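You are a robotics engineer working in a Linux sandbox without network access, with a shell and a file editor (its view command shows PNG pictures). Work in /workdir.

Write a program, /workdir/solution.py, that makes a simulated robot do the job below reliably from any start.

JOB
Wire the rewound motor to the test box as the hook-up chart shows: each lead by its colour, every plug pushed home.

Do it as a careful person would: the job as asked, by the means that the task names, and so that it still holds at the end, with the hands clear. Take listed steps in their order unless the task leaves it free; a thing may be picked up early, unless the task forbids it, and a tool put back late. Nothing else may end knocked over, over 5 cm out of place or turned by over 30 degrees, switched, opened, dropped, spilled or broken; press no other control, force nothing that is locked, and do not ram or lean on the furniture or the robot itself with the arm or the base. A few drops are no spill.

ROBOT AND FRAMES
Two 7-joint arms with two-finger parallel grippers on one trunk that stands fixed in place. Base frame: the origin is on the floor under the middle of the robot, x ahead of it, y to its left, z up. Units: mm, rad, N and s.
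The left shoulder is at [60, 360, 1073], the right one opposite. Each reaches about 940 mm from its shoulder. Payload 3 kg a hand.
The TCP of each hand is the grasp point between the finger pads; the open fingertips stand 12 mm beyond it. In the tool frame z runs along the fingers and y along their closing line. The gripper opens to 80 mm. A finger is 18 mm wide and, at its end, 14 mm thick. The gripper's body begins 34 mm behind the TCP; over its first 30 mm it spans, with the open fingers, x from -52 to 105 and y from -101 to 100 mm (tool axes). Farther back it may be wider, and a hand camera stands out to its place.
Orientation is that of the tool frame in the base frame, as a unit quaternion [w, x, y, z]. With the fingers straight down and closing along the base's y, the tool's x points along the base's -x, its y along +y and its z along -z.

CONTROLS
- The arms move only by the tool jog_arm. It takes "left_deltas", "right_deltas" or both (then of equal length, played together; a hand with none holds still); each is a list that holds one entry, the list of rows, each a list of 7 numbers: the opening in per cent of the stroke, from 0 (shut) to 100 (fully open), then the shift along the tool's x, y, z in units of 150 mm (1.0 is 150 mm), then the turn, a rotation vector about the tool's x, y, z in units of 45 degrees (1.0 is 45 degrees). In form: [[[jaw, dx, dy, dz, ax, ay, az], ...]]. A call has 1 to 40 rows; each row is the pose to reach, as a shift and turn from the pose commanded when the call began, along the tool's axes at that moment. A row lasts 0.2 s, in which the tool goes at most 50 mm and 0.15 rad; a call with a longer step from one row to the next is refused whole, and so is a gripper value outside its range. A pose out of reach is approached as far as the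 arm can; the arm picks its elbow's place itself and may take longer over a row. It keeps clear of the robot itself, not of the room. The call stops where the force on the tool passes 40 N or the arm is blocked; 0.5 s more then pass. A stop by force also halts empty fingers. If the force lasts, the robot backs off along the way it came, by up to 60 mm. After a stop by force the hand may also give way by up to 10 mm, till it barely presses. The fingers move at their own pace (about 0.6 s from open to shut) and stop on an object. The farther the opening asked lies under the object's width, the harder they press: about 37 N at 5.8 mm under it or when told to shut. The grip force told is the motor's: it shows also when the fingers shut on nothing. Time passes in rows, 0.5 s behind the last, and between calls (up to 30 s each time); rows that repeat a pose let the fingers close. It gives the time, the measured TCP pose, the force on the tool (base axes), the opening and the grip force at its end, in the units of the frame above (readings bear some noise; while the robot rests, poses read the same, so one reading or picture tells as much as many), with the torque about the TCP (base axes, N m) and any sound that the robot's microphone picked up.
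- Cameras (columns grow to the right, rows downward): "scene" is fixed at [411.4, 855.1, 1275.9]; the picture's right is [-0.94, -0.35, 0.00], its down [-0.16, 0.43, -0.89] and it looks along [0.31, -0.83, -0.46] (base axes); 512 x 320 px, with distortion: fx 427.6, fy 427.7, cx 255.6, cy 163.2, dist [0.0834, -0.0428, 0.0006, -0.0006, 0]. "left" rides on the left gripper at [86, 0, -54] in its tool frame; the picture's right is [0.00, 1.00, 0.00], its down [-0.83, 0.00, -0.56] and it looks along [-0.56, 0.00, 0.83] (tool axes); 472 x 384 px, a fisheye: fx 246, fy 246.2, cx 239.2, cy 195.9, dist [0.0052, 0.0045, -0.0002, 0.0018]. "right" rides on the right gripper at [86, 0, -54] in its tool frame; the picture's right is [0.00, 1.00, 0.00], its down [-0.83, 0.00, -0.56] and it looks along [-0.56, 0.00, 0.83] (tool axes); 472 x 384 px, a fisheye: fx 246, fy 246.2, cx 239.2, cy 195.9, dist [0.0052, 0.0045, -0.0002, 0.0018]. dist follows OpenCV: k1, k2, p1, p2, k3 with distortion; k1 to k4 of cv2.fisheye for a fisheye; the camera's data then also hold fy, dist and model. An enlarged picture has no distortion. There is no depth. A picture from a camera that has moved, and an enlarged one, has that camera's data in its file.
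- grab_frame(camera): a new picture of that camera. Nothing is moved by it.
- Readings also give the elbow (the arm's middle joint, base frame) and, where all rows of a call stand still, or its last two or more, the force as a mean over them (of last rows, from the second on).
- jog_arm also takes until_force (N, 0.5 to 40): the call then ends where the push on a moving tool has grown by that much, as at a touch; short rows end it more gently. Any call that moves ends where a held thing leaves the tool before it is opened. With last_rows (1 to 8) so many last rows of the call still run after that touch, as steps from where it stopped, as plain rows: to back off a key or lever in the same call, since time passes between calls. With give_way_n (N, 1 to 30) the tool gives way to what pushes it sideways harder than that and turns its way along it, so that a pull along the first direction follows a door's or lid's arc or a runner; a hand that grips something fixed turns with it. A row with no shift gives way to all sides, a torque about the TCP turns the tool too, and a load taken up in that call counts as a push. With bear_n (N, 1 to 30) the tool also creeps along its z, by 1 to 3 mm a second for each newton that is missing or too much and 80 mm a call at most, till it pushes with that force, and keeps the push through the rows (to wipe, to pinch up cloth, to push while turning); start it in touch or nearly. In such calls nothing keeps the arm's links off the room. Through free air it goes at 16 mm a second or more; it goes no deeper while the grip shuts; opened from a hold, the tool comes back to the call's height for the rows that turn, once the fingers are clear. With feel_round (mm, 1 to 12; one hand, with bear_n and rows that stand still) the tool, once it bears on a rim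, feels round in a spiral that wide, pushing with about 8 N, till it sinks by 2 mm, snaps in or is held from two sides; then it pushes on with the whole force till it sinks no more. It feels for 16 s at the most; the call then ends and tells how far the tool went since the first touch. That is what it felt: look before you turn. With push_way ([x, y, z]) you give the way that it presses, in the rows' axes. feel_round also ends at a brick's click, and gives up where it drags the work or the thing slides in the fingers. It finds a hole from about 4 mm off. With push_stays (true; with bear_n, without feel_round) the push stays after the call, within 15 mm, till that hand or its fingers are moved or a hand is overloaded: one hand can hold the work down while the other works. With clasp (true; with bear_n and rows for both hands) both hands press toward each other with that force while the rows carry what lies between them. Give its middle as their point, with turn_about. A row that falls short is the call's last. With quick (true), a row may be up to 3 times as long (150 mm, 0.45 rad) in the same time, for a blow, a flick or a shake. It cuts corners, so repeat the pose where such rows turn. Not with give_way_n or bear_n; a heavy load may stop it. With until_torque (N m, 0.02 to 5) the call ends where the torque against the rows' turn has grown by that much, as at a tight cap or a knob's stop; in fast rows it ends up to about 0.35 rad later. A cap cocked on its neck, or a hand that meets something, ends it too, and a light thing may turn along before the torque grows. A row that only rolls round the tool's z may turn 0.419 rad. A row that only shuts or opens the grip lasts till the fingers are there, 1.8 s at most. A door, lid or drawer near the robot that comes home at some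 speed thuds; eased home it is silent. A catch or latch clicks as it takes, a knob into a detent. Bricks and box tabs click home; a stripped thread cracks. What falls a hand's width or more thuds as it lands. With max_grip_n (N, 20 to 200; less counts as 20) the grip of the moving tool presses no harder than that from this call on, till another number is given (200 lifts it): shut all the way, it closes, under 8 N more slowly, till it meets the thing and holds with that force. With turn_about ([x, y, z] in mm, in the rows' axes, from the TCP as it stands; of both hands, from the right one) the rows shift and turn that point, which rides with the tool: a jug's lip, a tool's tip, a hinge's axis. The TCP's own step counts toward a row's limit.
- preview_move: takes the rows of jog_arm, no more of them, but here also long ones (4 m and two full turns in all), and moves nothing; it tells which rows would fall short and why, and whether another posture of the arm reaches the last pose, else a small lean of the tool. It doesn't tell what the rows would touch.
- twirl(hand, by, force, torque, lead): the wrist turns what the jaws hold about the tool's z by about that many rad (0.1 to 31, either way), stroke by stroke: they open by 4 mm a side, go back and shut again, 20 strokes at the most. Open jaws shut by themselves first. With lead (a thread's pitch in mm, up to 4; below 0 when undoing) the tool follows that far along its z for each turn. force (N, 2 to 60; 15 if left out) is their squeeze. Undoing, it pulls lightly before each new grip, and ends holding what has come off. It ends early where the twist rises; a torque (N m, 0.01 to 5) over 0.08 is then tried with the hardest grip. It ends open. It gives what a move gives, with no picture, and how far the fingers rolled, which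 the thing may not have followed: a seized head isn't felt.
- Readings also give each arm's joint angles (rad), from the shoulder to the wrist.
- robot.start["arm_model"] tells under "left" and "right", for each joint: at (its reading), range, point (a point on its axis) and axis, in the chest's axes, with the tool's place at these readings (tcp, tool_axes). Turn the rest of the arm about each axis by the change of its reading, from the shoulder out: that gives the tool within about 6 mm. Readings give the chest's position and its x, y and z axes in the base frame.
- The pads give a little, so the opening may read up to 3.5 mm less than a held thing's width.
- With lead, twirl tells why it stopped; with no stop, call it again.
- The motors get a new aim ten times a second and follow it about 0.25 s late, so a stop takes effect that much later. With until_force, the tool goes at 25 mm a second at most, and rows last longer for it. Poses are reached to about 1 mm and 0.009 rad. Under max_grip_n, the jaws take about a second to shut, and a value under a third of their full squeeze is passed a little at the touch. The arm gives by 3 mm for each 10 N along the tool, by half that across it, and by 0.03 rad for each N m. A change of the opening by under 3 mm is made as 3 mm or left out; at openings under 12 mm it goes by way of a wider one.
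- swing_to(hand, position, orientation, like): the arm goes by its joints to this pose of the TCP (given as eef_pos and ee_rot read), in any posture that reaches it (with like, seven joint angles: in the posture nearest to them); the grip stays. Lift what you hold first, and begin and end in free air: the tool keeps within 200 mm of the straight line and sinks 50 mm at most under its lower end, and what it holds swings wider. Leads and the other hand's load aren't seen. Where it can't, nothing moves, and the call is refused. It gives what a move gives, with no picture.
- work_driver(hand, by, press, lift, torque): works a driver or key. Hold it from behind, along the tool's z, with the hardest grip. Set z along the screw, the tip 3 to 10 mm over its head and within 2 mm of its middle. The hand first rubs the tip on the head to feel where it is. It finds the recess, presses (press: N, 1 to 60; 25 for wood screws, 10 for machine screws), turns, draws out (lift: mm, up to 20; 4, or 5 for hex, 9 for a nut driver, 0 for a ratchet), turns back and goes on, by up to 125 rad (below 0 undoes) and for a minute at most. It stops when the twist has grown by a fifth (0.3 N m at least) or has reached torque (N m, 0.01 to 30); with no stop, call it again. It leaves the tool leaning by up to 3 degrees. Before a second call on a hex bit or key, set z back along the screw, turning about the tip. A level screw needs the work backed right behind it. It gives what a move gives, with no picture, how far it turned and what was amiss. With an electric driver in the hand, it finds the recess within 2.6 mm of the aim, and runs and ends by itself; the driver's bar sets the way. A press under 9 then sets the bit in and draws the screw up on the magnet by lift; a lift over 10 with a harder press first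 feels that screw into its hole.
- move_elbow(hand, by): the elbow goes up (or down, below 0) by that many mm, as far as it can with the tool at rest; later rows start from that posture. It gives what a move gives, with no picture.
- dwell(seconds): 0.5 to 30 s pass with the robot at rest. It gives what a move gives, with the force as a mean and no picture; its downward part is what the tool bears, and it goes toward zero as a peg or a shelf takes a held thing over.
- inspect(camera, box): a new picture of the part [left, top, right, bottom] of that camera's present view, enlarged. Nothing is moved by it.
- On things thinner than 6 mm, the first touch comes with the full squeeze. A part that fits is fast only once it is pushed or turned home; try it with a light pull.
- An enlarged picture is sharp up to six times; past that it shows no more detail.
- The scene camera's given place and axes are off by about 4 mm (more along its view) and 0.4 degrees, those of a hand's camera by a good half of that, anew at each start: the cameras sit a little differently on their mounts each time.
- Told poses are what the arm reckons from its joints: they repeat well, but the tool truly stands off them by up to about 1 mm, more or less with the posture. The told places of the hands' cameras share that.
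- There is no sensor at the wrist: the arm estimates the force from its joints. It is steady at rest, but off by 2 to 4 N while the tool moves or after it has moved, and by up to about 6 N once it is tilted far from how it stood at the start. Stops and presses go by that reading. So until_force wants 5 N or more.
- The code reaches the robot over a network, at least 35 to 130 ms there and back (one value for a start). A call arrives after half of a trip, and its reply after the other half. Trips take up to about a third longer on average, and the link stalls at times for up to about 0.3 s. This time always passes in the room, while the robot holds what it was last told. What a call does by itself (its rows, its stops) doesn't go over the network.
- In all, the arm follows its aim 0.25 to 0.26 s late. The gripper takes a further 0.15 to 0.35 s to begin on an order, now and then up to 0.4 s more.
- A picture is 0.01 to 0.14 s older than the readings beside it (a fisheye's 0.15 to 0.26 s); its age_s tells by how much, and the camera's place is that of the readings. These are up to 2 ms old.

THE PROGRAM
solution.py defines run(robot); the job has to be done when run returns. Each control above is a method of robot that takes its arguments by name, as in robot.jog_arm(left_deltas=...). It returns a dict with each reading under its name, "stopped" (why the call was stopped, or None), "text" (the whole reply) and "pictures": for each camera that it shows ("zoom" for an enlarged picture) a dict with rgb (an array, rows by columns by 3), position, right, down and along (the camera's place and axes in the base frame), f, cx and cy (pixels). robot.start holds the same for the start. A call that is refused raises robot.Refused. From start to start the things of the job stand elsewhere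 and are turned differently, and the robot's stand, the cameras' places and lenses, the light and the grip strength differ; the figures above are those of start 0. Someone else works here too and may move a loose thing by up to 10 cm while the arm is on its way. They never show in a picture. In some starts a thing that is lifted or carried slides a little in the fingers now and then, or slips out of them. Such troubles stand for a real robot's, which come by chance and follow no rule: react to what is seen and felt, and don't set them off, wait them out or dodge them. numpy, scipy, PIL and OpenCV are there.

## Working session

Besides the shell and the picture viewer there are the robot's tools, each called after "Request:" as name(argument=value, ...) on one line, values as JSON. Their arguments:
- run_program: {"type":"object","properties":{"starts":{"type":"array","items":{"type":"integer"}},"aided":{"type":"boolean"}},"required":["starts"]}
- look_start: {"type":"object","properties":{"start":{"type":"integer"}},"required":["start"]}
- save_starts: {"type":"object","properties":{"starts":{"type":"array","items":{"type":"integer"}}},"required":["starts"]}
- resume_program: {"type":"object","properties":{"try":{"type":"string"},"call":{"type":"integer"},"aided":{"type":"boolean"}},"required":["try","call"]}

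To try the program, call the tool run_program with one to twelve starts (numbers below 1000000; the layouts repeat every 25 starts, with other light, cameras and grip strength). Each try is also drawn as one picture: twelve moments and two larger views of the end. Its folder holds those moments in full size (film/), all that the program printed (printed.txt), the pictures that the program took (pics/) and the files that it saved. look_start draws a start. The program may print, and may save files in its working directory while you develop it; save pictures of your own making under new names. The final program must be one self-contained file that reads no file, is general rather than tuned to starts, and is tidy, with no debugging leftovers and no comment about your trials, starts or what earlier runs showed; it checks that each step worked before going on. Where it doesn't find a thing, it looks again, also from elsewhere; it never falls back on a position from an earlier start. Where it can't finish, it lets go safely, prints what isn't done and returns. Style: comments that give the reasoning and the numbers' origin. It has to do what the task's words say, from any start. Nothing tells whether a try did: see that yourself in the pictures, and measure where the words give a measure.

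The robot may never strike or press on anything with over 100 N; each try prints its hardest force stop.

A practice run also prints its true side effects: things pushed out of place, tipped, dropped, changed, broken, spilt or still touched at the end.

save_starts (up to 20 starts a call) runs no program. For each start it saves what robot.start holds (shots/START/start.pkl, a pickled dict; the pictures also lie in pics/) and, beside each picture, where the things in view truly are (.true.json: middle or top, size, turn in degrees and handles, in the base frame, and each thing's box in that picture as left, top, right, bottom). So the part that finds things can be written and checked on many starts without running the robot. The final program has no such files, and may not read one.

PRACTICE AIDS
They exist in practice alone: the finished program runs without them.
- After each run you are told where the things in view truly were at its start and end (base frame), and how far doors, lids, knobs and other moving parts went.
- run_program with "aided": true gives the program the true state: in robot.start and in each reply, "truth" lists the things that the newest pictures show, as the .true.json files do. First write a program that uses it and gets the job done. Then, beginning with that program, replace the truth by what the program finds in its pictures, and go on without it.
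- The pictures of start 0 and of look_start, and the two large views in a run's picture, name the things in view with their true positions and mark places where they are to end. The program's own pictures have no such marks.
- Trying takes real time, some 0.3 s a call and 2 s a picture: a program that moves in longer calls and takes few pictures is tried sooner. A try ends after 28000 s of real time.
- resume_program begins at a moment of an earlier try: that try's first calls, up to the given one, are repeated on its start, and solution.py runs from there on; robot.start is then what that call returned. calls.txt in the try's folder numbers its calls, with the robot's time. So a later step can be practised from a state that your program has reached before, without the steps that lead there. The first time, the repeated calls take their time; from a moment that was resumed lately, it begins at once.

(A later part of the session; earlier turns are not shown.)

Request:
run_program(starts=[154,175,177,178,180,181,184,185])

```text
start 154: the program ran to its end; ended at 1264 s after 690 calls; force stops 0; side effects: none; picture: runs/063_start154/film.png
truly, at the start (base frame, mm): red test lead middle [677.0, 349.0, 724.0]; red plug middle [608.0, 272.0, 726.0], turned 154.0 degrees; red plug middle [646.0, 247.0, 726.0], turned 147.0 degrees; blue test lead middle [595.0, -289.0, 722.0]; blue plug middle [611.0, -185.0, 726.0], turned -21.0 degrees; blue plug middle [652.0, -201.0, 726.0], turned 103.0 degrees; yellow test lead middle [703.0, 346.0, 724.0]; yellow plug middle [719.0, 244.0, 726.0], turned 17.0 degrees; yellow plug middle [759.0, 255.0, 726.0], turned 23.0 degrees; black test lead middle [740.0, -337.0, 723.0]; black plug middle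 [703.0, -238.0, 726.0], turned 179.0 degrees; black plug middle [746.0, -232.0, 726.0], turned 17.0 degrees; green test lead middle [822.0, 326.0, 722.0]; green plug middle [812.0, 221.0, 726.0], turned 12.0 degrees; green plug middle [855.0, 226.0, 726.0], turned -180.0 degrees; white test lead middle [812.0, -381.0, 723.0]
truly, at the end (base frame, mm): red test lead middle [795.0, 114.0, 820.0]; red plug middle [697.0, 100.0, 772.0], turned 130.0 degrees; red plug middle [812.0, 60.0, 772.0], turned 157.0 degrees; blue test lead middle [773.0, -12.0, 837.0]; blue plug middle [812.0, -100.0, 772.0], turned 27.0 degrees; blue plug middle [697.0, 60.0, 772.0], turned -98.0 degrees; yellow test lead middle [760.0, 15.0, 785.0]; yellow plug middle [812.0, -20.0, 772.0], turned 171.0 degrees; yellow plug middle [697.0, 20.0, 772.0], turned -169.0 degrees; black test lead middle [764.0, -14.0, 838.0]; black plug middle [812.0, 20.0, 772.0], turned 15.0 degrees; black plug middle [697.0, -20.0, 772.0], turned -172.0 degrees; green test lead middle [752.0, 45.0, 816.0]; green plug middle [812.0, 100.0, 772.0], turned 161.0 degrees; green plug middle [697.0, -60.0, 772.0], turned -44.0 degrees; white test lead middle [787.0, -102.0, 790.0]
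ow's line, as far along as the tool got [2.3 3.2 2.8]
   picture 125 right t 1131.3
   held [ 1.31 -0.21 -0.36 -0.2   0.2   0.  ] q 3.35 tip [-36.18  -2.49   1.62]
   hole touch [-0.37 -0.06 -0.92] tip moved [-0.49  0.05 -1.31] tilt [-0. -0. -1.] reach 38.4
   poke 0.0 0 [ 0.14 -0.38 -5.22] [-2.8 -0.1  1.6]
   steepen 0
   press 14 0 [ -0.16  -0.28 -12.71] [-3.1  0.8  8.7] 11.3
    heard: snap
   press 18 0 [ -0.26  -0.24 -15.98] [-2.2  0.1 13.6] 11.3
   press 20 1 [ -0.67  -0.33 -16.27] [-1.6  1.9 22.2] 11.3
   DATA right 0 sized [ -1.04  -0.39 -17.19] touch [ -0.67  -0.33 -16.27] leap 6.87
===== red 0 True
   picture 126 left t 1170.0
   picture 127 left t 1171.4
search red [769.7  215.08 724.2 ] [<red [770.5 214.3 724.2] yaw 134 dip -0 s 0.93>]
   pick left <red [770.5 214.3 724.2] yaw 134 dip -0 s 0.93> <grip -90 skew 0 open 26>
   picture 128 left t 1184.1
   close <red [766.9 210.9 724.2] yaw 134 dip -0 s 0.95>
   picture 129 left t 1186.5
   close <red [767.2 211.1 724.2] yaw 134 dip -0 s 0.94>
   gripped 11.1 z 0.6 [-0.24  1.2   0.65  1.28 -0.79  0.92 -3.37]
   prior [-39.11   0.     8.03] [-1. -0. -0.]
   picture 130 left t 1204.5
   picture 131 left t 1206.0
   picture 132 left t 1207.8
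   held [ 3.3  -1.84  0.16  1.16  0.19  0.  ] q 3.31 tip [-42.4    1.72   7.15]
   picture 133 left t 1210.5
   socket [-2.81 -1.52  1.81] clear 0.66
   stopped left [689.   96.  799.4] stopped in row 15 (left hand): the force on the tool changed by as much as was asked; the commanded pose now lies on the row's line, as far along as the tool got [ 2.7 -2.8  1.4]
   picture 134 left t 1215.6
   held [-0.57 -0.51  0.19  0.1  -0.26  0.  ] q 2.74 tip [-41.82   2.4    6.89]
   hole touch [-1.01 -0.   -2.22] tip moved [0.27 0.67 0.57] tilt [ 0.  0. -1.] reach 41.2
   poke 0.0 0 [ 0.14  0.56 -4.39] [-3.8  2.6  0.7]
   steepen 0
   press 14 0 [ -0.2    0.62 -11.85] [-2.9  1.8 10.2] 11.1
    heard: snap
   press 18 0 [ -0.41   0.35 -14.52] [-4.5  2.4 13. ] 11.1
   press 20 1 [ -0.63   0.49 -16.  ] [-4.   1.8 17.9] 11.1
   press 22 2 [ -1.15   0.56 -16.47] [-3.7  2.8 21.5] 11.3
   DATA left 0 sized [ -2.15   0.55 -18.69] touch [ -1.15   0.56 -16.47] leap 6.52
   picture 135 right t 1257.5
   picture 136 right t 1259.1
check [ 0.07  0.12  0.01  0.1   0.01  0.14 -0.22 -0.39 -0.35 -0.49 -0.14 -0.21] [-0.04 -0.14 -0.2   0.12 -0.11  0.14 -0.34 -0.42 -0.03 -0.5   0.11 -0.19] [0, 0]
All twelve plugs have snapped home.
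DONE 12 [[1, 1, 1, 1, 1, 1], [1, 1, 1, 1, 1, 1]] 1260.4 1264.5

start 175: the program ran to its end; ended at 1299 s after 690 calls; force stops 0; side effects: none; picture: runs/063_start175/film.png
truly, at the start (base frame, mm): red test lead middle [614.0, 246.0, 722.0]; red plug middle [560.0, 155.0, 726.0], turned -13.0 degrees; red plug middle [602.0, 141.0, 726.0], turned 148.0 degrees; blue test lead middle [604.0, -403.0, 723.0]; blue plug middle [575.0, -302.0, 726.0], turned 173.0 degrees; blue plug middle [619.0, -299.0, 726.0], turned 116.0 degrees; yellow test lead middle [691.0, 325.0, 722.0]; yellow plug middle [654.0, 226.0, 726.0], turned -4.0 degrees; yellow plug middle [698.0, 219.0, 726.0], turned 164.0 degrees; black test lead middle [679.0, -415.0, 723.0]; black plug middle [665.0, -311.0, 726.0], turned 165.0 degrees; black plug middle [709.0, -314.0, 726.0], turned 5.0 degrees; green test lead middle [799.0, 270.0, 722.0]; green plug middle [794.0, 165.0, 726.0], turned 15.0 degrees; green plug middle [838.0, 172.0, 726.0], turned -176.0 degrees; white test lead middle [757.0, -357.0, 723.0]
truly, at the end (base frame, mm): red test lead middle [738.0, 55.0, 787.0]; red plug middle [762.0, 10.0, 772.0], turned 167.0 degrees; red plug middle [647.0, 50.0, 772.0], turned -60.0 degrees; blue test lead middle [728.0, -54.0, 821.0]; blue plug middle [762.0, -150.0, 772.0], turned 15.0 degrees; blue plug middle [647.0, 10.0, 772.0], turned -68.0 degrees; yellow test lead middle [752.0, -24.0, 809.0]; yellow plug middle [647.0, -30.0, 772.0], turned -177.0 degrees; yellow plug middle [762.0, -70.0, 772.0], turned 160.0 degrees; black test lead middle [748.0, -73.0, 805.0]; black plug middle [762.0, -30.0, 772.0], turned 14.0 degrees; black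 plug middle [647.0, -70.0, 772.0], turned -171.0 degrees; green test lead middle [728.0, -43.0, 826.0]; green plug middle [762.0, 50.0, 772.0], turned 165.0 degrees; green plug middle [647.0, -110.0, 772.0], turned -87.0 degrees; white test lead middle [723.0, -153.0, 852.0]
e row's line, as far along as the tool got [-0.4 -0.2  4.5]
   picture 125 right t 1159.0
   held [-0.15 -0.12  0.16  0.23 -0.25 -0.  ] q 2.71 tip [-46.21   2.28   7.48]
   hole touch [-0.39  0.02 -0.95] tip moved [0.31 0.28 0.15] tilt [ 0.  0. -1.] reach 43.9
   poke 0.0 0 [ 0.2  -0.12 -4.18] [-1.7 -1.2  3.9]
   steepen 0
   press 14 0 [ -0.16  -0.02 -12.23] [-1.9 -0.8 11. ] 11.5
    heard: snap
   press 18 0 [ -0.29   0.08 -15.8 ] [-4.1 -2.1 12. ] 11.5
   press 20 1 [ -1.05  -0.18 -16.45] [-3.7 -3.2 20.9] 11.5
   press 22 2 [ -1.05  -0.08 -17.15] [-3.1 -3.3 20.8] 11.5
   DATA right 0 sized [ -1.43  -0.05 -18.1 ] touch [ -1.05  -0.08 -17.15] leap 6.52
===== red 0 True
   picture 126 left t 1205.5
   picture 127 left t 1207.5
search red [694.81 160.89 724.8 ] [<red [694.9 160.6 724.8] yaw 132 dip -0 s 0.93>]
   pick left <red [694.9 160.6 724.8] yaw 132 dip -0 s 0.93> <grip -90 skew 0 open 26>
   picture 128 left t 1220.0
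   close <red [694.2 160.1 724.8] yaw 132 dip -0 s 0.97>
   picture 129 left t 1222.7
   close <red [694.4 160.2 724.8] yaw 132 dip -0 s 0.93>
   gripped 11.5 z 0.3 [-0.24  1.05  0.64  1.6  -0.83  0.78 -3.21]
   prior [-38.98  -0.     7.73] [-1. -0. -0.]
   picture 130 left t 1241.4
   picture 131 left t 1243.3
   picture 132 left t 1245.5
   held [-3.68 -0.57  6.78 -2.77  0.32  0.01] q 3.47 tip [-35.25   0.43   2.7 ]
   picture 133 left t 1248.6
   socket [7.84 1.76 5.28] clear 0.77
   stopped left [641.9  45.9 799.3] stopped in row 12 (left hand): the force on the tool changed by as much as was asked; the commanded pose now lies on the row's line, as far along as the tool got [-1.1  1.5  1.6]
   picture 134 left t 1253.2
   held [-0.34 -0.09  0.16 -0.05 -0.16  0.01] q 2.49 tip [-34.92   0.62   2.56]
   hole touch [ 0.07 -0.    0.22] tip moved [0.13 0.19 0.34] tilt [-0.  0. -1.] reach 40.5
   poke 0.0 0 [-0.45 -0.42 -3.89] [-3.8  1.3  2.3]
   steepen 0
   press 14 0 [ -0.25  -0.22 -11.69] [-1.3  2.6 10.9] 11.5
    heard: snap
   press 18 0 [ -0.2   -0.47 -15.78] [-4.7  4.9 10.4] 11.5
   press 20 1 [  0.06  -0.02 -16.17] [-0.4  2.4 24.2] 11.5
   DATA left 0 sized [  0.12  -0.02 -15.95] touch [  0.06  -0.02 -16.17] leap 7.09
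   picture 135 right t 1291.4
   picture 136 right t 1293.2
check [-0.06 -0.02 -0.21  0.09 -0.16  0.05 -0.31 -0.5   0.01 -0.48 -0.18 -0.22] [-0.2  -0.24 -0.32  0.13 -0.14  0.07 -0.31 -0.49  0.08 -0.51 -0.19 -0.21] [0, 0]
All twelve plugs have snapped home.
DONE 12 [[1, 1, 1, 1, 1, 1], [1, 1, 1, 1, 1, 1]] 1294.6 1298.7

start 177: the program ran to its end; ended at 1323 s after 706 calls; force stops 0; side effects: none; picture: runs/063_start177/film.png
truly, at the start (base frame, mm): red test lead middle [636.0, 353.0, 723.0]; red plug middle [562.0, 285.0, 726.0], turned -30.0 degrees; red plug middle [599.0, 247.0, 726.0], turned -31.0 degrees; blue test lead middle [582.0, -267.0, 723.0]; blue plug middle [547.0, -167.0, 726.0], turned 177.0 degrees; blue plug middle [591.0, -162.0, 726.0], turned 119.0 degrees; yellow test lead middle [663.0, 367.0, 723.0]; yellow plug middle [651.0, 261.0, 726.0], turned -145.0 degrees; yellow plug middle [695.0, 268.0, 726.0], turned 123.0 degrees; black test lead middle [673.0, -356.0, 723.0]; black plug middle [671.0, -251.0, 726.0], turned 159.0 degrees; black plug middle [714.0, -259.0, 726.0], turned -2.0 degrees; green test lead middle [895.0, 218.0, 722.0]; green plug middle [857.0, 120.0, 726.0], turned -3.0 degrees; green plug middle [900.0, 113.0, 726.0], turned 165.0 degrees; white test lead middle [774.0, -342.0, 723.0]
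truly, at the end (base frame, mm): red test lead middle [740.0, 110.0, 795.0]; red plug middle [762.0, 60.0, 772.0], turned 170.0 degrees; red plug middle [647.0, 100.0, 772.0], turned -62.0 degrees; blue test lead middle [721.0, -21.0, 842.0]; blue plug middle [762.0, -100.0, 772.0], turned 11.0 degrees; blue plug middle [647.0, 60.0, 772.0], turned -81.0 degrees; yellow test lead middle [736.0, 36.0, 822.0]; yellow plug middle [762.0, -20.0, 772.0], turned 158.0 degrees; yellow plug middle [647.0, 20.0, 772.0], turned 0.0 degrees; black test lead middle [732.0, -33.0, 823.0]; black plug middle [762.0, 20.0, 772.0], turned 17.0 degrees; black plug middle [647.0, -20.0, 772.0], turned -178.0 degrees; green test lead middle [725.0, 16.0, 845.0]; green plug middle [762.0, 100.0, 772.0], turned -43.0 degrees; green plug middle [647.0, -60.0, 772.0], turned -43.0 degrees; white test lead middle [738.0, -104.0, 788.0]
8  0.08  0.02  0.15  0.01] q 2.9 tip [-40.81   1.52   2.22]
   hole touch [-0.38  0.01 -1.  ] tip moved [ 0.1  -0.02  0.42] tilt [ 0. -0. -1.] reach 42.1
   poke 0.0 0 [-0.22  0.46 -4.09] [0.1 1.5 3.7]
   steepen 0
   press 14 0 [-0.13  0.26 -9.68] [ 2.5  1.3 11. ] 11.2
   press 18 0 [ -0.42   0.34 -11.06] [ 3.  0. 17.] 11.2
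   press 20 1 [ -0.52   0.4  -12.36] [ 3.1  2.2 19.6] 11.2
   press 22 2 [ -1.18   0.25 -14.35] [-0.1  1.5 16.1] 11.2
    heard: snap
   press 24 3 [ -1.81   0.24 -17.93] [-4.4 -1.3 17.4] 11.2
   press 26 4 [ -1.33   0.44 -22.12] [-3.1 -1.8 20. ] 11.5
   DATA right 0 sized [ -1.71   0.45 -23.12] touch [ -1.33   0.44 -22.12] leap 5.57
===== red 0 True
   picture 127 left t 1237.0
   picture 128 left t 1238.7
search red [692.78 205.51 724.6 ] [<red [693.  205.5 724.6] yaw 133 dip -0 s 0.94>]
   pick left <red [693.  205.5 724.6] yaw 133 dip -0 s 0.94> <grip -90 skew 0 open 26>
   picture 129 left t 1249.6
   close <red [694.2 206.6 724.6] yaw 133 dip -0 s 0.96>
   picture 130 left t 1252.2
   close <red [694.4 206.8 724.6] yaw 133 dip -0 s 0.93>
   gripped 11.5 z 0.3 [-0.34  1.03  0.65  1.66 -0.85  0.76 -3.25]
   prior [-38.03   0.     7.77] [-1.  0. -0.]
   picture 131 left t 1270.6
   picture 132 left t 1272.3
   picture 133 left t 1274.3
   held [-1.03 -0.05  5.62  0.72  0.18  0.  ] q 3.39 tip [-36.99   0.02   1.7 ]
   picture 134 left t 1277.1
   socket [5.09 0.19 3.47] clear 0.71
   stopped left [641.4  94.7 799.8] stopped in row 10 (left hand): the force on the tool changed by as much as was asked; the commanded pose now lies on the row's line, as far along as the tool got [0.5 3.6 0.4]
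   picture 135 left t 1281.3
   held [-0.45  0.25  0.22  0.08  0.17  0.  ] q 2.49 tip [-36.54  -0.34   1.44]
   hole touch [ 0.44 -0.01  1.2 ] tip moved [ 0.27 -0.37  0.45] tilt [ 0. -0. -1.] reach 41.2
   poke 0.0 0 [-0.19 -0.64 -4.09] [-2.9  1.1  0.9]
   steepen 0
   press 14 0 [ -0.2   -0.39 -13.37] [-1.5 -0.   9.2] 11.5
    heard: snap
   press 18 0 [  0.09  -0.59 -16.05] [-2.9  0.7 13.4] 11.5
   press 20 1 [  0.09  -0.18 -17.55] [-1.5  1.1 21.3] 11.5
   DATA left 0 sized [  0.53  -0.19 -16.34] touch [  0.09  -0.18 -17.55] leap 7.17
   picture 136 left t 1316.4
   picture 137 left t 1318.1
check [-0.31 -0.19 -0.26  0.09  0.07  0.08 -0.37 -0.63 -0.16 -0.22 -0.24 -0.02] [-0.25 -0.18 -0.3   0.04 -0.01  0.08 -0.39 -0.6  -0.07 -0.52 -0.08 -0.23] [0, 0]
All twelve plugs have snapped home.
DONE 12 [[1, 1, 1, 1, 1, 1], [1, 1, 1, 1, 1, 1]] 1322.0 1322.9

start 178: the program ran to its end; ended at 1256 s after 686 calls; force stops 0; side effects: none; picture: runs/063_start178/film.png
truly, at the start (base frame, mm): red test lead middle [635.0, 335.0, 722.0]; red plug middle [575.0, 248.0, 726.0], turned -17.0 degrees; red plug middle [616.0, 231.0, 726.0], turned 145.0 degrees; blue test lead middle [616.0, -315.0, 723.0]; blue plug middle [591.0, -212.0, 726.0], turned 171.0 degrees; blue plug middle [635.0, -211.0, 726.0], turned 114.0 degrees; yellow test lead middle [729.0, 335.0, 724.0]; yellow plug middle [682.0, 239.0, 726.0], turned 164.0 degrees; yellow plug middle [725.0, 232.0, 726.0], turned 164.0 degrees; black test lead middle [715.0, -303.0, 723.0]; black plug middle [679.0, -204.0, 726.0], turned 178.0 degrees; black plug middle [722.0, -197.0, 726.0], turned 17.0 degrees; green test lead middle [795.0, 345.0, 724.0]; green plug middle [770.0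, 247.0, 726.0], turned -2.0 degrees; green plug middle [809.0, 238.0, 726.0], turned -4.0 degrees; white test lead middle [831.0, -344.0, 723.0]
truly, at the end (base frame, mm): red test lead middle [736.0, 105.0, 788.0]; red plug middle [762.0, 60.0, 772.0], turned 167.0 degrees; red plug middle [647.0, 100.0, 772.0], turned -53.0 degrees; blue test lead middle [716.0, -22.0, 841.0]; blue plug middle [647.0, 60.0, 772.0], turned 46.0 degrees; blue plug middle [762.0, -100.0, 772.0], turned 20.0 degrees; yellow test lead middle [743.0, 35.0, 815.0]; yellow plug middle [762.0, -20.0, 772.0], turned 154.0 degrees; yellow plug middle [647.0, 20.0, 772.0], turned 5.0 degrees; black test lead middle [741.0, -35.0, 817.0]; black plug middle [762.0, 20.0, 772.0], turned 10.0 degrees; black plug middle [647.0, -20.0, 772.0], turned -175.0 degrees; green test lead middle [719.0, 22.0, 835.0]; green plug middle [762.0, 100.0, 772.0], turned 169.0 degrees; green plug middle [647.0, -60.0, 772.0], turned -92.0 degrees; white test lead middle [739.0, -101.0, 789.0]
icture 124 right t 1114.3
   held [ 0.11 -0.03 -0.14 -0.2   0.13  0.01] q 3.22 tip [-35.21  -0.11   2.63]
   hole touch [0.11 0.   0.3 ] tip moved [-0.27 -0.06 -0.11] tilt [-0. -0. -1.] reach 39.7
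   poke 0.0 0 [-0.64 -0.16 -4.09] [-3.4 -0.4  3. ]
   steepen 0
   press 14 0 [ -0.53  -0.26 -10.18] [-1.8  0.5 10.3] 11.3
   press 18 0 [ -0.53  -0.56 -11.97] [-1.   0.4 18.8] 11.3
   press 20 1 [ -0.63  -0.31 -13.57] [-2.2  0.4 15.7] 11.3
    heard: snap
   press 22 2 [ -0.13  -0.22 -16.17] [-2.5 -1.7 19.1] 11.3
   press 24 3 [ -0.33  -0.26 -17.66] [-1.8 -1.5 21.1] 11.3
   DATA right 0 sized [ -0.22  -0.26 -17.36] touch [ -0.33  -0.26 -17.66] leap 4.2
===== red 0 True
   picture 125 left t 1163.3
   picture 126 left t 1165.0
search red [689.59 212.6  724.2 ] [<red [689.8 211.1 724.2] yaw 131 dip -0 s 0.95>]
   pick left <red [689.8 211.1 724.2] yaw 131 dip -0 s 0.95> <grip -90 skew 0 open 26>
   picture 127 left t 1176.7
   close <red [691.1 212.2 724.2] yaw 131 dip -0 s 0.94>
   picture 128 left t 1179.3
   close <red [691.  212.2 724.2] yaw 131 dip -0 s 0.96>
   gripped 11.3 z 0.3 [-0.35  1.02  0.65  1.67 -0.86  0.75 -3.27]
   prior [-38.4   0.    7.8] [-1.  0.  0.]
   picture 129 left t 1197.7
   picture 130 left t 1199.4
   picture 131 left t 1201.3
   held [-1.28 -0.06 -0.76  1.28  0.38  0.  ] q 3.97 tip [-37.1   -0.19   7.76]
   picture 132 left t 1204.3
   socket [-3.79 -1.23  4.77] clear 0.55
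   stopped left [639.1  95.8 797.6] stopped in row 15 (left hand): the force on the tool changed by as much as was asked; the commanded pose now lies on the row's line, as far along as the tool got [-1.7 -0.4  0.7]
   picture 133 left t 1209.3
   held [-0.01 -0.67  0.2   0.06 -0.89  0.01] q 2.62 tip [-37.09   1.04   7.53]
   hole touch [-1.1  -0.01 -2.28] tip moved [0.23 1.23 0.01] tilt [ 0.    0.02 -1.  ] reach 39.4
   poke 0.0 0 [ 0.04  0.25 -4.87] [-0.2  2.9  2.6]
   steepen 0
   press 14 0 [ -0.07   0.45 -13.31] [-1.6  3.   8. ] 11.3
    heard: snap
   press 18 0 [  0.02   0.29 -15.69] [-1.1  3.4 18.5] 11.3
   press 20 1 [ -0.08   0.29 -15.76] [-0.5  3.1 21. ] 11.3
   DATA left 0 sized [ -1.18   0.28 -18.04] touch [ -0.08   0.29 -15.76] leap 6.52
   picture 134 right t 1249.5
   picture 135 right t 1251.2
check [ 0.09  0.06 -0.07  0.11  0.02  0.22 -0.24 -0.49 -0.11 -0.27  0.07 -0.17] [-0.1  -0.16 -0.25  0.14 -0.09  0.16 -0.2  -0.48 -0.03 -0.24  0.03 -0.2 ] [0, 0]
All twelve plugs have snapped home.
DONE 12 [[1, 1, 1, 1, 1, 1], [1, 1, 1, 1, 1, 1]] 1252.6 1255.9

start 180: the program ran to its end; ended at 1231 s after 664 calls; force stops 0; side effects: none; picture: runs/063_start180/film.png
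truly, at the start (base frame, mm): red test lead middle [608.0, 188.0, 722.0]; red plug middle [563.0, 93.0, 726.0], turned -7.0 degrees; red plug middle [606.0, 83.0, 726.0], turned 155.0 degrees; blue test lead middle [563.0, -463.0, 723.0]; blue plug middle [576.0, -358.0, 726.0], turned 151.0 degrees; blue plug middle [617.0, -373.0, 726.0], turned 93.0 degrees; yellow test lead middle [726.0, 227.0, 722.0]; yellow plug middle [678.0, 134.0, 726.0], turned -11.0 degrees; yellow plug middle [720.0, 122.0, 726.0], turned 160.0 degrees; black test lead middle [711.0, -428.0, 723.0]; black plug middle [669.0, -331.0, 726.0], turned -179.0 degrees; black plug middle [712.0, -322.0, 726.0], turned 20.0 degrees; green test lead middle [801.0, 191.0, 722.0]; green plug middle [825.0, 88.0, 726.0], turned 36.0 degrees; green plug middle [864.0, 107.0, 726.0], turned -164.0 degrees; white test lead middle [799.0, -447.0, 723.0]
truly, at the end (base frame, mm): red test lead middle [737.0, 5.0, 787.0]; red plug middle [762.0, -40.0, 772.0], turned 167.0 degrees; red plug middle [647.0, 0.0, 772.0], turned -59.0 degrees; blue test lead middle [721.0, -116.0, 833.0]; blue plug middle [762.0, -200.0, 772.0], turned 20.0 degrees; blue plug middle [647.0, -40.0, 772.0], turned -81.0 degrees; yellow test lead middle [740.0, -63.0, 818.0]; yellow plug middle [762.0, -120.0, 772.0], turned 168.0 degrees; yellow plug middle [647.0, -80.0, 772.0], turned 23.0 degrees; black test lead middle [741.0, -136.0, 820.0]; black plug middle [762.0, -80.0, 772.0], turned 20.0 degrees; black plug middle [647.0, -120.0, 772.0], turned 171.0 degrees; green test lead middle [722.0, -84.0, 836.0]; green plug middle [762.0, 0.0, 772.0], turned 160.0 degrees; green plug middle [647.0, -160.0, 772.0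], turned -100.0 degrees; white test lead middle [737.0, -203.0, 789.0]
e 120 right t 1093.3
   held [ 1.2   0.21 -0.79 -0.17  0.41  0.  ] q 3.77 tip [-39.7   -1.56   4.85]
   hole touch [-0.75 -0.11 -1.83] tip moved [-0.88 -0.52 -1.2 ] tilt [-0.   -0.01 -1.  ] reach 39.1
   poke 0.0 0 [ 0.15 -0.5  -4.43] [-3.  -3.7  4.3]
   steepen 0
   press 14 0 [ -0.36  -0.71 -13.01] [-2.3 -3.8 10.9] 11.2
    heard: snap
   press 18 0 [ -0.58  -0.51 -15.78] [-2.1 -4.9 16.2] 11.2
   press 20 1 [ -0.58  -0.51 -15.78] [-0.8 -4.4 21.3] 11.2
   DATA right 0 sized [ -1.34  -0.62 -17.61] touch [ -0.58  -0.51 -15.78] leap 6.44
===== red 0 True
   picture 121 left t 1133.1
   picture 122 left t 1134.8
search red [692.19 112.83 725.  ] [<red [697.  103.8 725. ] yaw 136 dip -0 s 0.93>]
   pick left <red [697.  103.8 725. ] yaw 136 dip -0 s 0.93> <grip -90 skew 0 open 26>
   picture 123 left t 1146.6
   close <red [694.3 101.  725. ] yaw 135 dip -0 s 0.95>
   picture 124 left t 1149.3
   close <red [694.6 101.4 725. ] yaw 135 dip -0 s 0.92>
   gripped 11.2 z -0.4 [ 0.13  0.98  0.3   1.52 -0.39  0.7  -3.32]
   prior [-39.02  -0.     7.1 ] [-1. -0.  0.]
   picture 125 left t 1167.8
   picture 126 left t 1169.6
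   picture 127 left t 1171.5
   held [ 0.2  -1.09  4.99 -1.29  0.51  0.  ] q 3.2 tip [-39.21   0.81   2.92]
   picture 128 left t 1174.4
   socket [ 5.13 -3.76  2.56] clear 0.75
   stopped left [641.1  -3.6 800.6] stopped in row 11 (left hand): the force on the tool changed by as much as was asked; the commanded pose now lies on the row's line, as far along as the tool got [-1.3  1.7  4.2]
   picture 129 left t 1179.0
   held [ 0.01 -0.08  0.36  0.08 -0.07  0.  ] q 2.43 tip [-39.23   0.93   2.51]
   hole touch [-0.08 -0.   -0.23] tip moved [ 0.42  0.12 -0.01] tilt [ 0.  0. -1.] reach 41.6
   poke 0.0 0 [-0.57 -0.09 -3.69] [-4.2  2.5  3.8]
   steepen 0
   press 14 0 [-0.47 -0.09 -9.99] [-1.2  1.4 12.8] 11.2
   press 18 0 [ -0.64  -0.18 -10.77] [-2.7  1.4 16.3] 11.2
   press 20 1 [ -0.44   0.03 -13.77] [-2.   1.6 15. ] 11.2
    heard: snap
   press 22 2 [ -0.51   0.03 -15.76] [-2.1  2.1 18.5] 11.2
   press 24 3 [ -0.52   0.18 -15.85] [-1.1  2.7 24.8] 11.2
   DATA left 0 sized [ -0.6    0.17 -16.08] touch [ -0.52   0.18 -15.85] leap 4.99
   picture 130 left t 1223.6
   picture 131 left t 1225.1
check [ 0.15  0.23  0.07  0.15 -0.12  0.03 -0.29 -0.28 -0.1  -0.26 -0.18 -0.16] [ 0.03  0.05  0.08  0.13 -0.03  0.02 -0.3  -0.25  0.1  -0.33 -0.1  -0.17] [0, 0]
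All twelve plugs have snapped home.
DONE 12 [[1, 1, 1, 1, 1, 1], [1, 1, 1, 1, 1, 1]] 1229.7 1230.6

start 181: the program ran to its end; ended at 1400 s after 776 calls; force stops 0; side effects: none; picture: runs/063_start181/film.png
truly, at the start (base frame, mm): red test lead middle [610.0, 346.0, 723.0]; red plug middle [557.0, 252.0, 726.0], turned 164.0 degrees; red plug middle [600.0, 245.0, 726.0], turned 160.0 degrees; blue test lead middle [555.0, -312.0, 723.0]; blue plug middle [584.0, -211.0, 726.0], turned 138.0 degrees; blue plug middle [623.0, -232.0, 726.0], turned 90.0 degrees; yellow test lead middle [672.0, 328.0, 724.0]; yellow plug middle [682.0, 222.0, 726.0], turned 16.0 degrees; yellow plug middle [725.0, 237.0, 726.0], turned 18.0 degrees; black test lead middle [685.0, -331.0, 724.0]; black plug middle [679.0, -217.0, 726.0], turned -2.0 degrees; black plug middle [725.0, -243.0, 726.0], turned -21.0 degrees; green test lead middle [782.0, 302.0, 722.0]; green plug middle [796.0, 198.0, 726.0], turned 26.0 degrees; green plug middle [838.0, 213.0, 726.0], turned -166.0 degrees; white test lead middle [753.0, -288.0, 723.0]
truly, at the end (base frame, mm): red test lead middle [739.0, 101.0, 791.0]; red plug middle [762.0, 60.0, 772.0], turned 169.0 degrees; red plug middle [647.0, 100.0, 772.0], turned -42.0 degrees; blue test lead middle [701.0, -47.0, 810.0]; blue plug middle [762.0, -100.0, 772.0], turned 17.0 degrees; blue plug middle [647.0, 60.0, 772.0], turned -119.0 degrees; yellow test lead middle [725.0, -26.0, 824.0]; yellow plug middle [762.0, -20.0, 772.0], turned 172.0 degrees; yellow plug middle [647.0, 20.0, 772.0], turned 118.0 degrees; black test lead middle [740.0, -36.0, 818.0]; black plug middle [762.0, 20.0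, 772.0], turned 24.0 degrees; black plug middle [647.0, -20.0, 772.0], turned 179.0 degrees; green test lead middle [727.0, 9.0, 831.0]; green plug middle [762.0, 100.0, 772.0], turned 169.0 degrees; green plug middle [647.0, -60.0, 772.0], turned -84.0 degrees; white test lead middle [738.0, -103.0, 788.0]
.5]
   picture 140 right t 1265.0
   held [-0.36 -0.33 -0.07  0.06 -0.06  0.  ] q 2.94 tip [-41.11   0.43   4.05]
   hole touch [-0.54 -0.01 -1.38] tip moved [-0.04  0.37  0.36] tilt [ 0.  0. -1.] reach 41.0
   poke 0.0 0 [-0.03  0.17 -3.95] [1.  0.8 0.9]
   steepen 0
   press 14 0 [ -0.11   0.28 -11.42] [-0.1 -0.4 10.4] 11.4
    heard: snap
   press 18 0 [ -0.23   0.06 -14.9 ] [-1.6 -0.7 12.9] 11.4
   press 20 1 [ -0.76   0.26 -16.27] [-1.9 -1.2 19.2] 11.4
   press 22 2 [ -1.26  -0.14 -17.67] [-1.3 -0.  21.5] 11.4
   DATA right 0 sized [ -1.79  -0.15 -19.05] touch [ -1.26  -0.14 -17.67] leap 6.46
===== red 0 True
   picture 141 left t 1310.2
   picture 142 left t 1311.8
search red [688.98 208.22 724.4 ] [<red [688.9 207.8 724.4] yaw 135 dip -0 s 0.94>]
   pick left <red [688.9 207.8 724.4] yaw 135 dip -0 s 0.94> <grip -90 skew 0 open 26>
   picture 143 left t 1322.1
   close <red [685.9 204.9 724.4] yaw 134 dip -0 s 0.95>
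   picture 144 left t 1324.7
   close <red [686.5 205.4 724.4] yaw 134 dip -0 s 0.92>
   gripped 11.2 z 0.5 [-0.34  1.01  0.64  1.69 -0.84  0.74 -3.22]
   prior [-38.2   0.    8. ] [-1.  0.  0.]
   picture 145 left t 1343.2
   picture 146 left t 1344.8
   picture 147 left t 1346.6
   held [ 3.89 -1.29  0.68 -0.51 -0.18  0.  ] q 3.8 tip [-42.09   1.41   7.66]
   picture 148 left t 1349.3
   socket [-0.35  0.72  0.81] clear 0.69
   stopped left [642.   95.2 801. ] stopped in row 13 (left hand): the force on the tool changed by as much as was asked; the commanded pose now lies on the row's line, as far along as the tool got [1.1 0.6 3.2]
   picture 149 left t 1354.1
   held [ 0.04 -0.02 -0.15 -0.13  0.12  0.  ] q 2.39 tip [-42.13   1.36   7.9 ]
   hole touch [-0.16  0.   -0.4 ] tip moved [-0.24 -0.05 -0.04] tilt [-0. -0. -1.] reach 42.6
   poke 0.0 0 [-0.44 -0.35 -4.56] [-3.2  1.6  2.4]
   steepen 0
   press 14 0 [ -0.65  -0.51 -11.14] [-2.6  1.1 11.7] 11.4
   press 18 0 [ -0.7   -0.61 -14.29] [-3.9  1.7 13.5] 11.4
    heard: snap
   press 20 1 [ -0.2   -0.39 -16.19] [-2.5  1.  18.1] 11.4
   press 22 2 [ -0.2   -0.12 -17.09] [-3.8  1.9 19.4] 11.4
   DATA left 0 sized [ -0.35  -0.11 -17.49] touch [ -0.2   -0.12 -17.09] leap 5.05
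   picture 150 left t 1393.4
   picture 151 left t 1395.0
check [ 0.09 -0.01 -0.1   0.2  -0.    0.13 -0.21 -0.38 -0.01 -0.35 -0.11 -0.08] [-0.11 -0.09 -0.1   0.13 -0.08  0.09 -0.2  -0.37  0.07 -0.59 -0.17 -0.16] [0, 0]
All twelve plugs have snapped home.
DONE 12 [[1, 1, 1, 1, 1, 1], [1, 1, 1, 1, 1, 1]] 1399.6 1400.4

start 184: the program ran to its end; ended at 3262 s after 1719 calls; force stops 3, the hardest at 53 N; side effects: none; picture: runs/063_start184/film.png
truly, at the start (base frame, mm): red test lead middle [693.0, 185.0, 722.0]; red plug middle [622.0, 106.0, 726.0], turned 2.0 degrees; red plug middle [661.0, 85.0, 726.0], turned 123.0 degrees; blue test lead middle [666.0, -407.0, 723.0]; blue plug middle [617.0, -314.0, 726.0], turned -175.0 degrees; blue plug middle [659.0, -302.0, 726.0], turned 127.0 degrees; yellow test lead middle [759.0, 246.0, 724.0]; yellow plug middle [732.0, 144.0, 726.0], turned -15.0 degrees; yellow plug middle [775.0, 141.0, 726.0], turned 1.0 degrees; black test lead middle [749.0, -403.0, 723.0]; black plug middle [734.0, -299.0, 726.0], turned 165.0 degrees; black plug middle [778.0, -302.0, 726.0], turned 5.0 degrees; green test lead middle [827.0, 213.0, 722.0]; green plug middle [828.0, 107.0, 726.0], turned 20.0 degrees; green plug middle [871.0, 118.0, 726.0], turned -178.0 degrees; white test lead middle [824.0, -411.0, 723.0]
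truly, at the end (base frame, mm): red test lead middle [796.0, 12.0, 820.0]; red plug middle [697.0, 0.0, 772.0], turned 128.0 degrees; red plug middle [812.0, -40.0, 774.0], turned 153.0 degrees; blue test lead middle [761.0, -110.0, 782.0]; blue plug middle [812.0, -199.0, 772.0], turned 7.0 degrees; blue plug middle [697.0, -40.0, 772.0], turned -113.0 degrees; yellow test lead middle [786.0, -108.0, 794.0]; yellow plug middle [698.0, -80.0, 772.0], turned 9.0 degrees; yellow plug middle [812.0, -120.0, 772.0], turned 75.0 degrees; black test lead middle [751.0, -128.0, 828.0]; black plug middle [812.0, -80.0, 772.0], turned -114.0 degrees; black plug middle [697.0, -120.0, 772.0], turned -55.0 degrees; green test lead middle [763.0, -60.0, 790.0]; green plug middle [812.0, 0.0, 772.0], turned 154.0 degrees; green plug middle [697.0, -160.0, 772.0], turned -44.0 degrees; white test lead middle [770.0, -150.0, 792.0]
.5 -272.9  724.9] yaw -108 dip -0 s 0.80>]
   move to <black [ 712.4 -284.5  724.9] yaw -116 dip -0 s 1.00>
   pick right <black [ 685.5 -272.9  724.9] yaw -108 dip -0 s 0.80> <grip 90 skew 0 open 26>
   picture 312 right t 3133.6
   close <black [ 683.2 -272.3  724.9] yaw -106 dip -0 s 0.82>
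   picture 313 right t 3136.2
   close <black [ 682.1 -272.1  724.9] yaw -95 dip -0 s 0.49>
   gripped 11.2 z -0.1 [ 0.09  0.79  0.06  1.85 -0.09  0.5  -1.27]
   prior [32.85 -0.    7.49] [ 1. -0.  0.]
===== black 0 True
   picture 314 right t 3167.5
   picture 315 right t 3169.1
search black [ 712.39 -284.51  724.9 ] [<black [ 713.3 -288.2  724.9] yaw -100 dip -0 s 0.79>]
   pick right <black [ 713.3 -288.2  724.9] yaw -100 dip -0 s 0.79> <grip -90 skew -30 open 33>
   picture 316 right t 3179.8
   close <black [ 711.9 -287.9  724.9] yaw -100 dip -0 s 0.85>
   picture 317 right t 3182.4
   close <black [ 711.8 -287.9  724.9] yaw -99 dip -0 s 0.66>
   gripped 11.2 z -0.2 [-0.62  1.17  0.87  1.63 -1.11  0.9  -3.33]
   prior [-38.97   0.     7.3 ] [-1.  0.  0.]
   picture 318 right t 3200.7
   picture 319 right t 3202.4
   picture 320 right t 3204.2
   held [ 3.89 -1.4   1.63  1.2   0.01  0.  ] q 3.2 tip [-42.86   1.4    4.92]
   picture 321 right t 3207.1
   socket [1.84 1.99 1.8 ] clear 0.59
   stopped right [ 689.8 -124.6  802.4] stopped in row 13 (right hand): the force on the tool changed by as much as was asked; the commanded pose now lies on the row's line, as far along as the tool got [5.1 0.1 0.7]
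   picture 322 right t 3211.9
   held [ 0.04  0.05 -0.07 -0.08 -0.05  0.  ] q 2.37 tip [-42.9    1.38   5.04]
   hole touch [-0.45  0.02 -1.1 ] tip moved [-0.12 -0.02 -0.04] tilt [-0.  0. -1.] reach 43.5
   poke 0.0 0 [-0.08 -0.08 -4.16] [-0.   0.2  3.6]
   steepen 0
   press 14 0 [ -0.23  -0.34 -10.22] [-1.2 -0.1  9.8] 11.2
   press 18 0 [ -0.27  -0.26 -11.69] [ 0.2 -0.8 18. ] 11.2
   press 20 1 [ -0.67  -0.09 -13.99] [-3.3 -0.5 15.4] 11.2
    heard: snap
   press 22 2 [ -0.77  -0.16 -16.49] [-4.9 -2.6 17.4] 11.2
   press 24 3 [ -1.59  -0.16 -19.97] [-5.7 -2.8 17.4] 11.2
   DATA right 0 sized [ -2.04  -0.14 -21.07] touch [ -1.59  -0.16 -19.97] leap 4.8
   picture 323 right t 3256.6
   picture 324 right t 3258.2
check [-0.02 -0.04 -0.09  0.02 -0.22  0.14 -0.21 -0.22  0.02 -0.03  0.18 -0.17] [-0.08 -0.23 -0.29  0.06 -0.21  0.08 -0.24 -0.35  0.04  0.01  0.14 -0.2 ] [0, 0]
All twelve plugs have snapped home.
DONE 12 [[1, 1, 1, 1, 1, 1], [1, 1, 1, 1, 1, 1]] 3259.6 3262.4

start 185: the program ran to its end; ended at 1320 s after 704 calls; force stops 0; side effects: none; picture: runs/063_start185/film.png
truly, at the start (base frame, mm): red test lead middle [536.0, 134.0, 722.0]; red plug middle [572.0, 35.0, 726.0], turned -149.0 degrees; red plug middle [609.0, 58.0, 726.0], turned -149.0 degrees; blue test lead middle [599.0, -460.0, 723.0]; blue plug middle [562.0, -361.0, 726.0], turned 173.0 degrees; blue plug middle [605.0, -356.0, 726.0], turned 176.0 degrees; yellow test lead middle [744.0, 129.0, 722.0]; yellow plug middle [674.0, 51.0, 726.0], turned -24.0 degrees; yellow plug middle [712.0, 29.0, 726.0], turned 136.0 degrees; black test lead middle [650.0, -487.0, 724.0]; black plug middle [651.0, -382.0, 726.0], turned 170.0 degrees; black plug middle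 [694.0, -390.0, 726.0], turned 166.0 degrees; green test lead middle [816.0, 220.0, 723.0]; green plug middle [750.0, 137.0, 726.0], turned -159.0 degrees; green plug middle [790.0, 118.0, 726.0], turned 125.0 degrees; white test lead middle [750.0, -496.0, 723.0]
truly, at the end (base frame, mm): red test lead middle [745.0, -37.0, 803.0]; red plug middle [647.0, -50.0, 772.0], turned 136.0 degrees; red plug middle [762.0, -90.0, 772.0], turned 152.0 degrees; blue test lead middle [726.0, -161.0, 828.0]; blue plug middle [762.0, -250.0, 772.0], turned 19.0 degrees; blue plug middle [647.0, -90.0, 772.0], turned -81.0 degrees; yellow test lead middle [738.0, -113.0, 804.0]; yellow plug middle [762.0, -170.0, 772.0], turned 157.0 degrees; yellow plug middle [647.0, -130.0, 772.0], turned 25.0 degrees; black test lead middle [742.0, -184.0, 808.0]; black plug middle [762.0, -130.0, 772.0], turned 11.0 degrees; black plug middle [647.0, -170.0, 772.0], turned -180.0 degrees; green test lead middle [723.0, -135.0, 832.0]; green plug middle [762.0, -50.0, 772.0], turned 165.0 degrees; green plug middle [647.0, -210.0, 772.0], turned -110.0 degrees; white test lead middle [737.0, -252.0, 790.0]
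-0.18  0.08  0.  ] q 2.97 tip [-37.35  -0.54   7.15]
   hole touch [-0.7  -0.03 -1.52] tip moved [-0.71  0.06 -0.99] tilt [-0. -0. -1.] reach 38.8
   poke 0.0 0 [ 0.23 -0.54 -4.37] [-2.5  0.9  2.7]
   steepen 0
   press 14 0 [  0.12  -0.24 -12.02] [-2.3  0.9 14.5] 11.3
   press 18 0 [ -0.08  -0.34 -14.12] [-3.5  0.8 14. ] 11.3
    heard: snap
   press 20 1 [ -0.08  -0.34 -15.92] [-4.6  0.7 18. ] 11.3
   press 22 2 [ -0.08  -0.34 -15.9 ] [-3.   1.2 23.7] 11.3
   DATA right 0 sized [ -0.78  -0.36 -17.42] touch [ -0.08  -0.34 -15.9 ] leap 3.9
===== red 0 True
   picture 129 left t 1221.3
   picture 130 left t 1223.0
search red [660.39  51.66 724.2 ] [<red [672.1  44.3 732.7] yaw 155 dip 0 s 0.91>]
   pick left <red [672.1  44.3 732.7] yaw 155 dip 0 s 0.91> <grip -90 skew 0 open 26>
   picture 131 left t 1233.7
   close <red [671.3  42.6 732.7] yaw 154 dip 0 s 0.93>
   picture 132 left t 1236.3
   close <red [671.4  42.9 732.7] yaw 154 dip 0 s 0.95>
   gripped 11.0 z -1.76 [ 0.43  0.95  0.06  1.52 -0.07  0.68 -3.06]
   prior [-38.32  -0.     1.32] [-1. -0.  0.]
   picture 133 left t 1254.3
   picture 134 left t 1256.1
   picture 135 left t 1258.0
   held [-1.53 -0.98 -0.63 -0.72  0.06  0.  ] q 3.11 tip [-36.79   0.92   2.41]
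   picture 136 left t 1261.2
   socket [5.5  1.22 4.42] clear 0.77
   stopped left [639.1 -54.4 799. ] stopped in row 13 (left hand): the force on the tool changed by as much as was asked; the commanded pose now lies on the row's line, as far along as the tool got [ 0.4 -2.3 -2.4]
   picture 137 left t 1265.8
   held [-0.7   0.08  1.16  0.16 -0.11  0.  ] q 2.2 tip [-36.11   0.91   1.15]
   hole touch [ 0.09 -0.    0.26] tip moved [ 1.26 -0.02  0.69] tilt [ 0.  0. -1.] reach 40.8
   poke 0.0 0 [-0.11  0.4  -4.3 ] [0.6 1.3 3.3]
   steepen 0
   press 14 0 [  0.13  -0.05 -10.29] [ 1.6  0.1 10.7] 11.0
   press 18 0 [  0.38  -0.05 -11.39] [ 2.   0.2 15.1] 11.0
    heard: snap
   press 20 1 [  0.13  -0.1  -14.58] [-0.3  1.7 14.2] 11.0
   press 22 2 [  0.23   0.15 -16.08] [ 1.5 -0.5 21.7] 11.0
   press 24 3 [  0.13   0.25 -16.18] [ 0.4  1.1 23.5] 11.0
   DATA left 0 sized [  0.22   0.25 -15.92] touch [  0.13   0.25 -16.18] leap 4.29
   picture 138 right t 1314.1
   picture 139 right t 1315.8
check [-0.13 -0.11 -0.26  0.04 -0.16  0.15 -0.32 -0.43 -0.02 -0.59 -0.07 -0.22] [-0.16 -0.14 -0.34  0.09 -0.11  0.11 -0.26 -0.52 -0.02 -0.5   0.01 -0.24] [0, 0]
All twelve plugs have snapped home.
DONE 12 [[1, 1, 1, 1, 1, 1], [1, 1, 1, 1, 1, 1]] 1317.1 1319.9
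```

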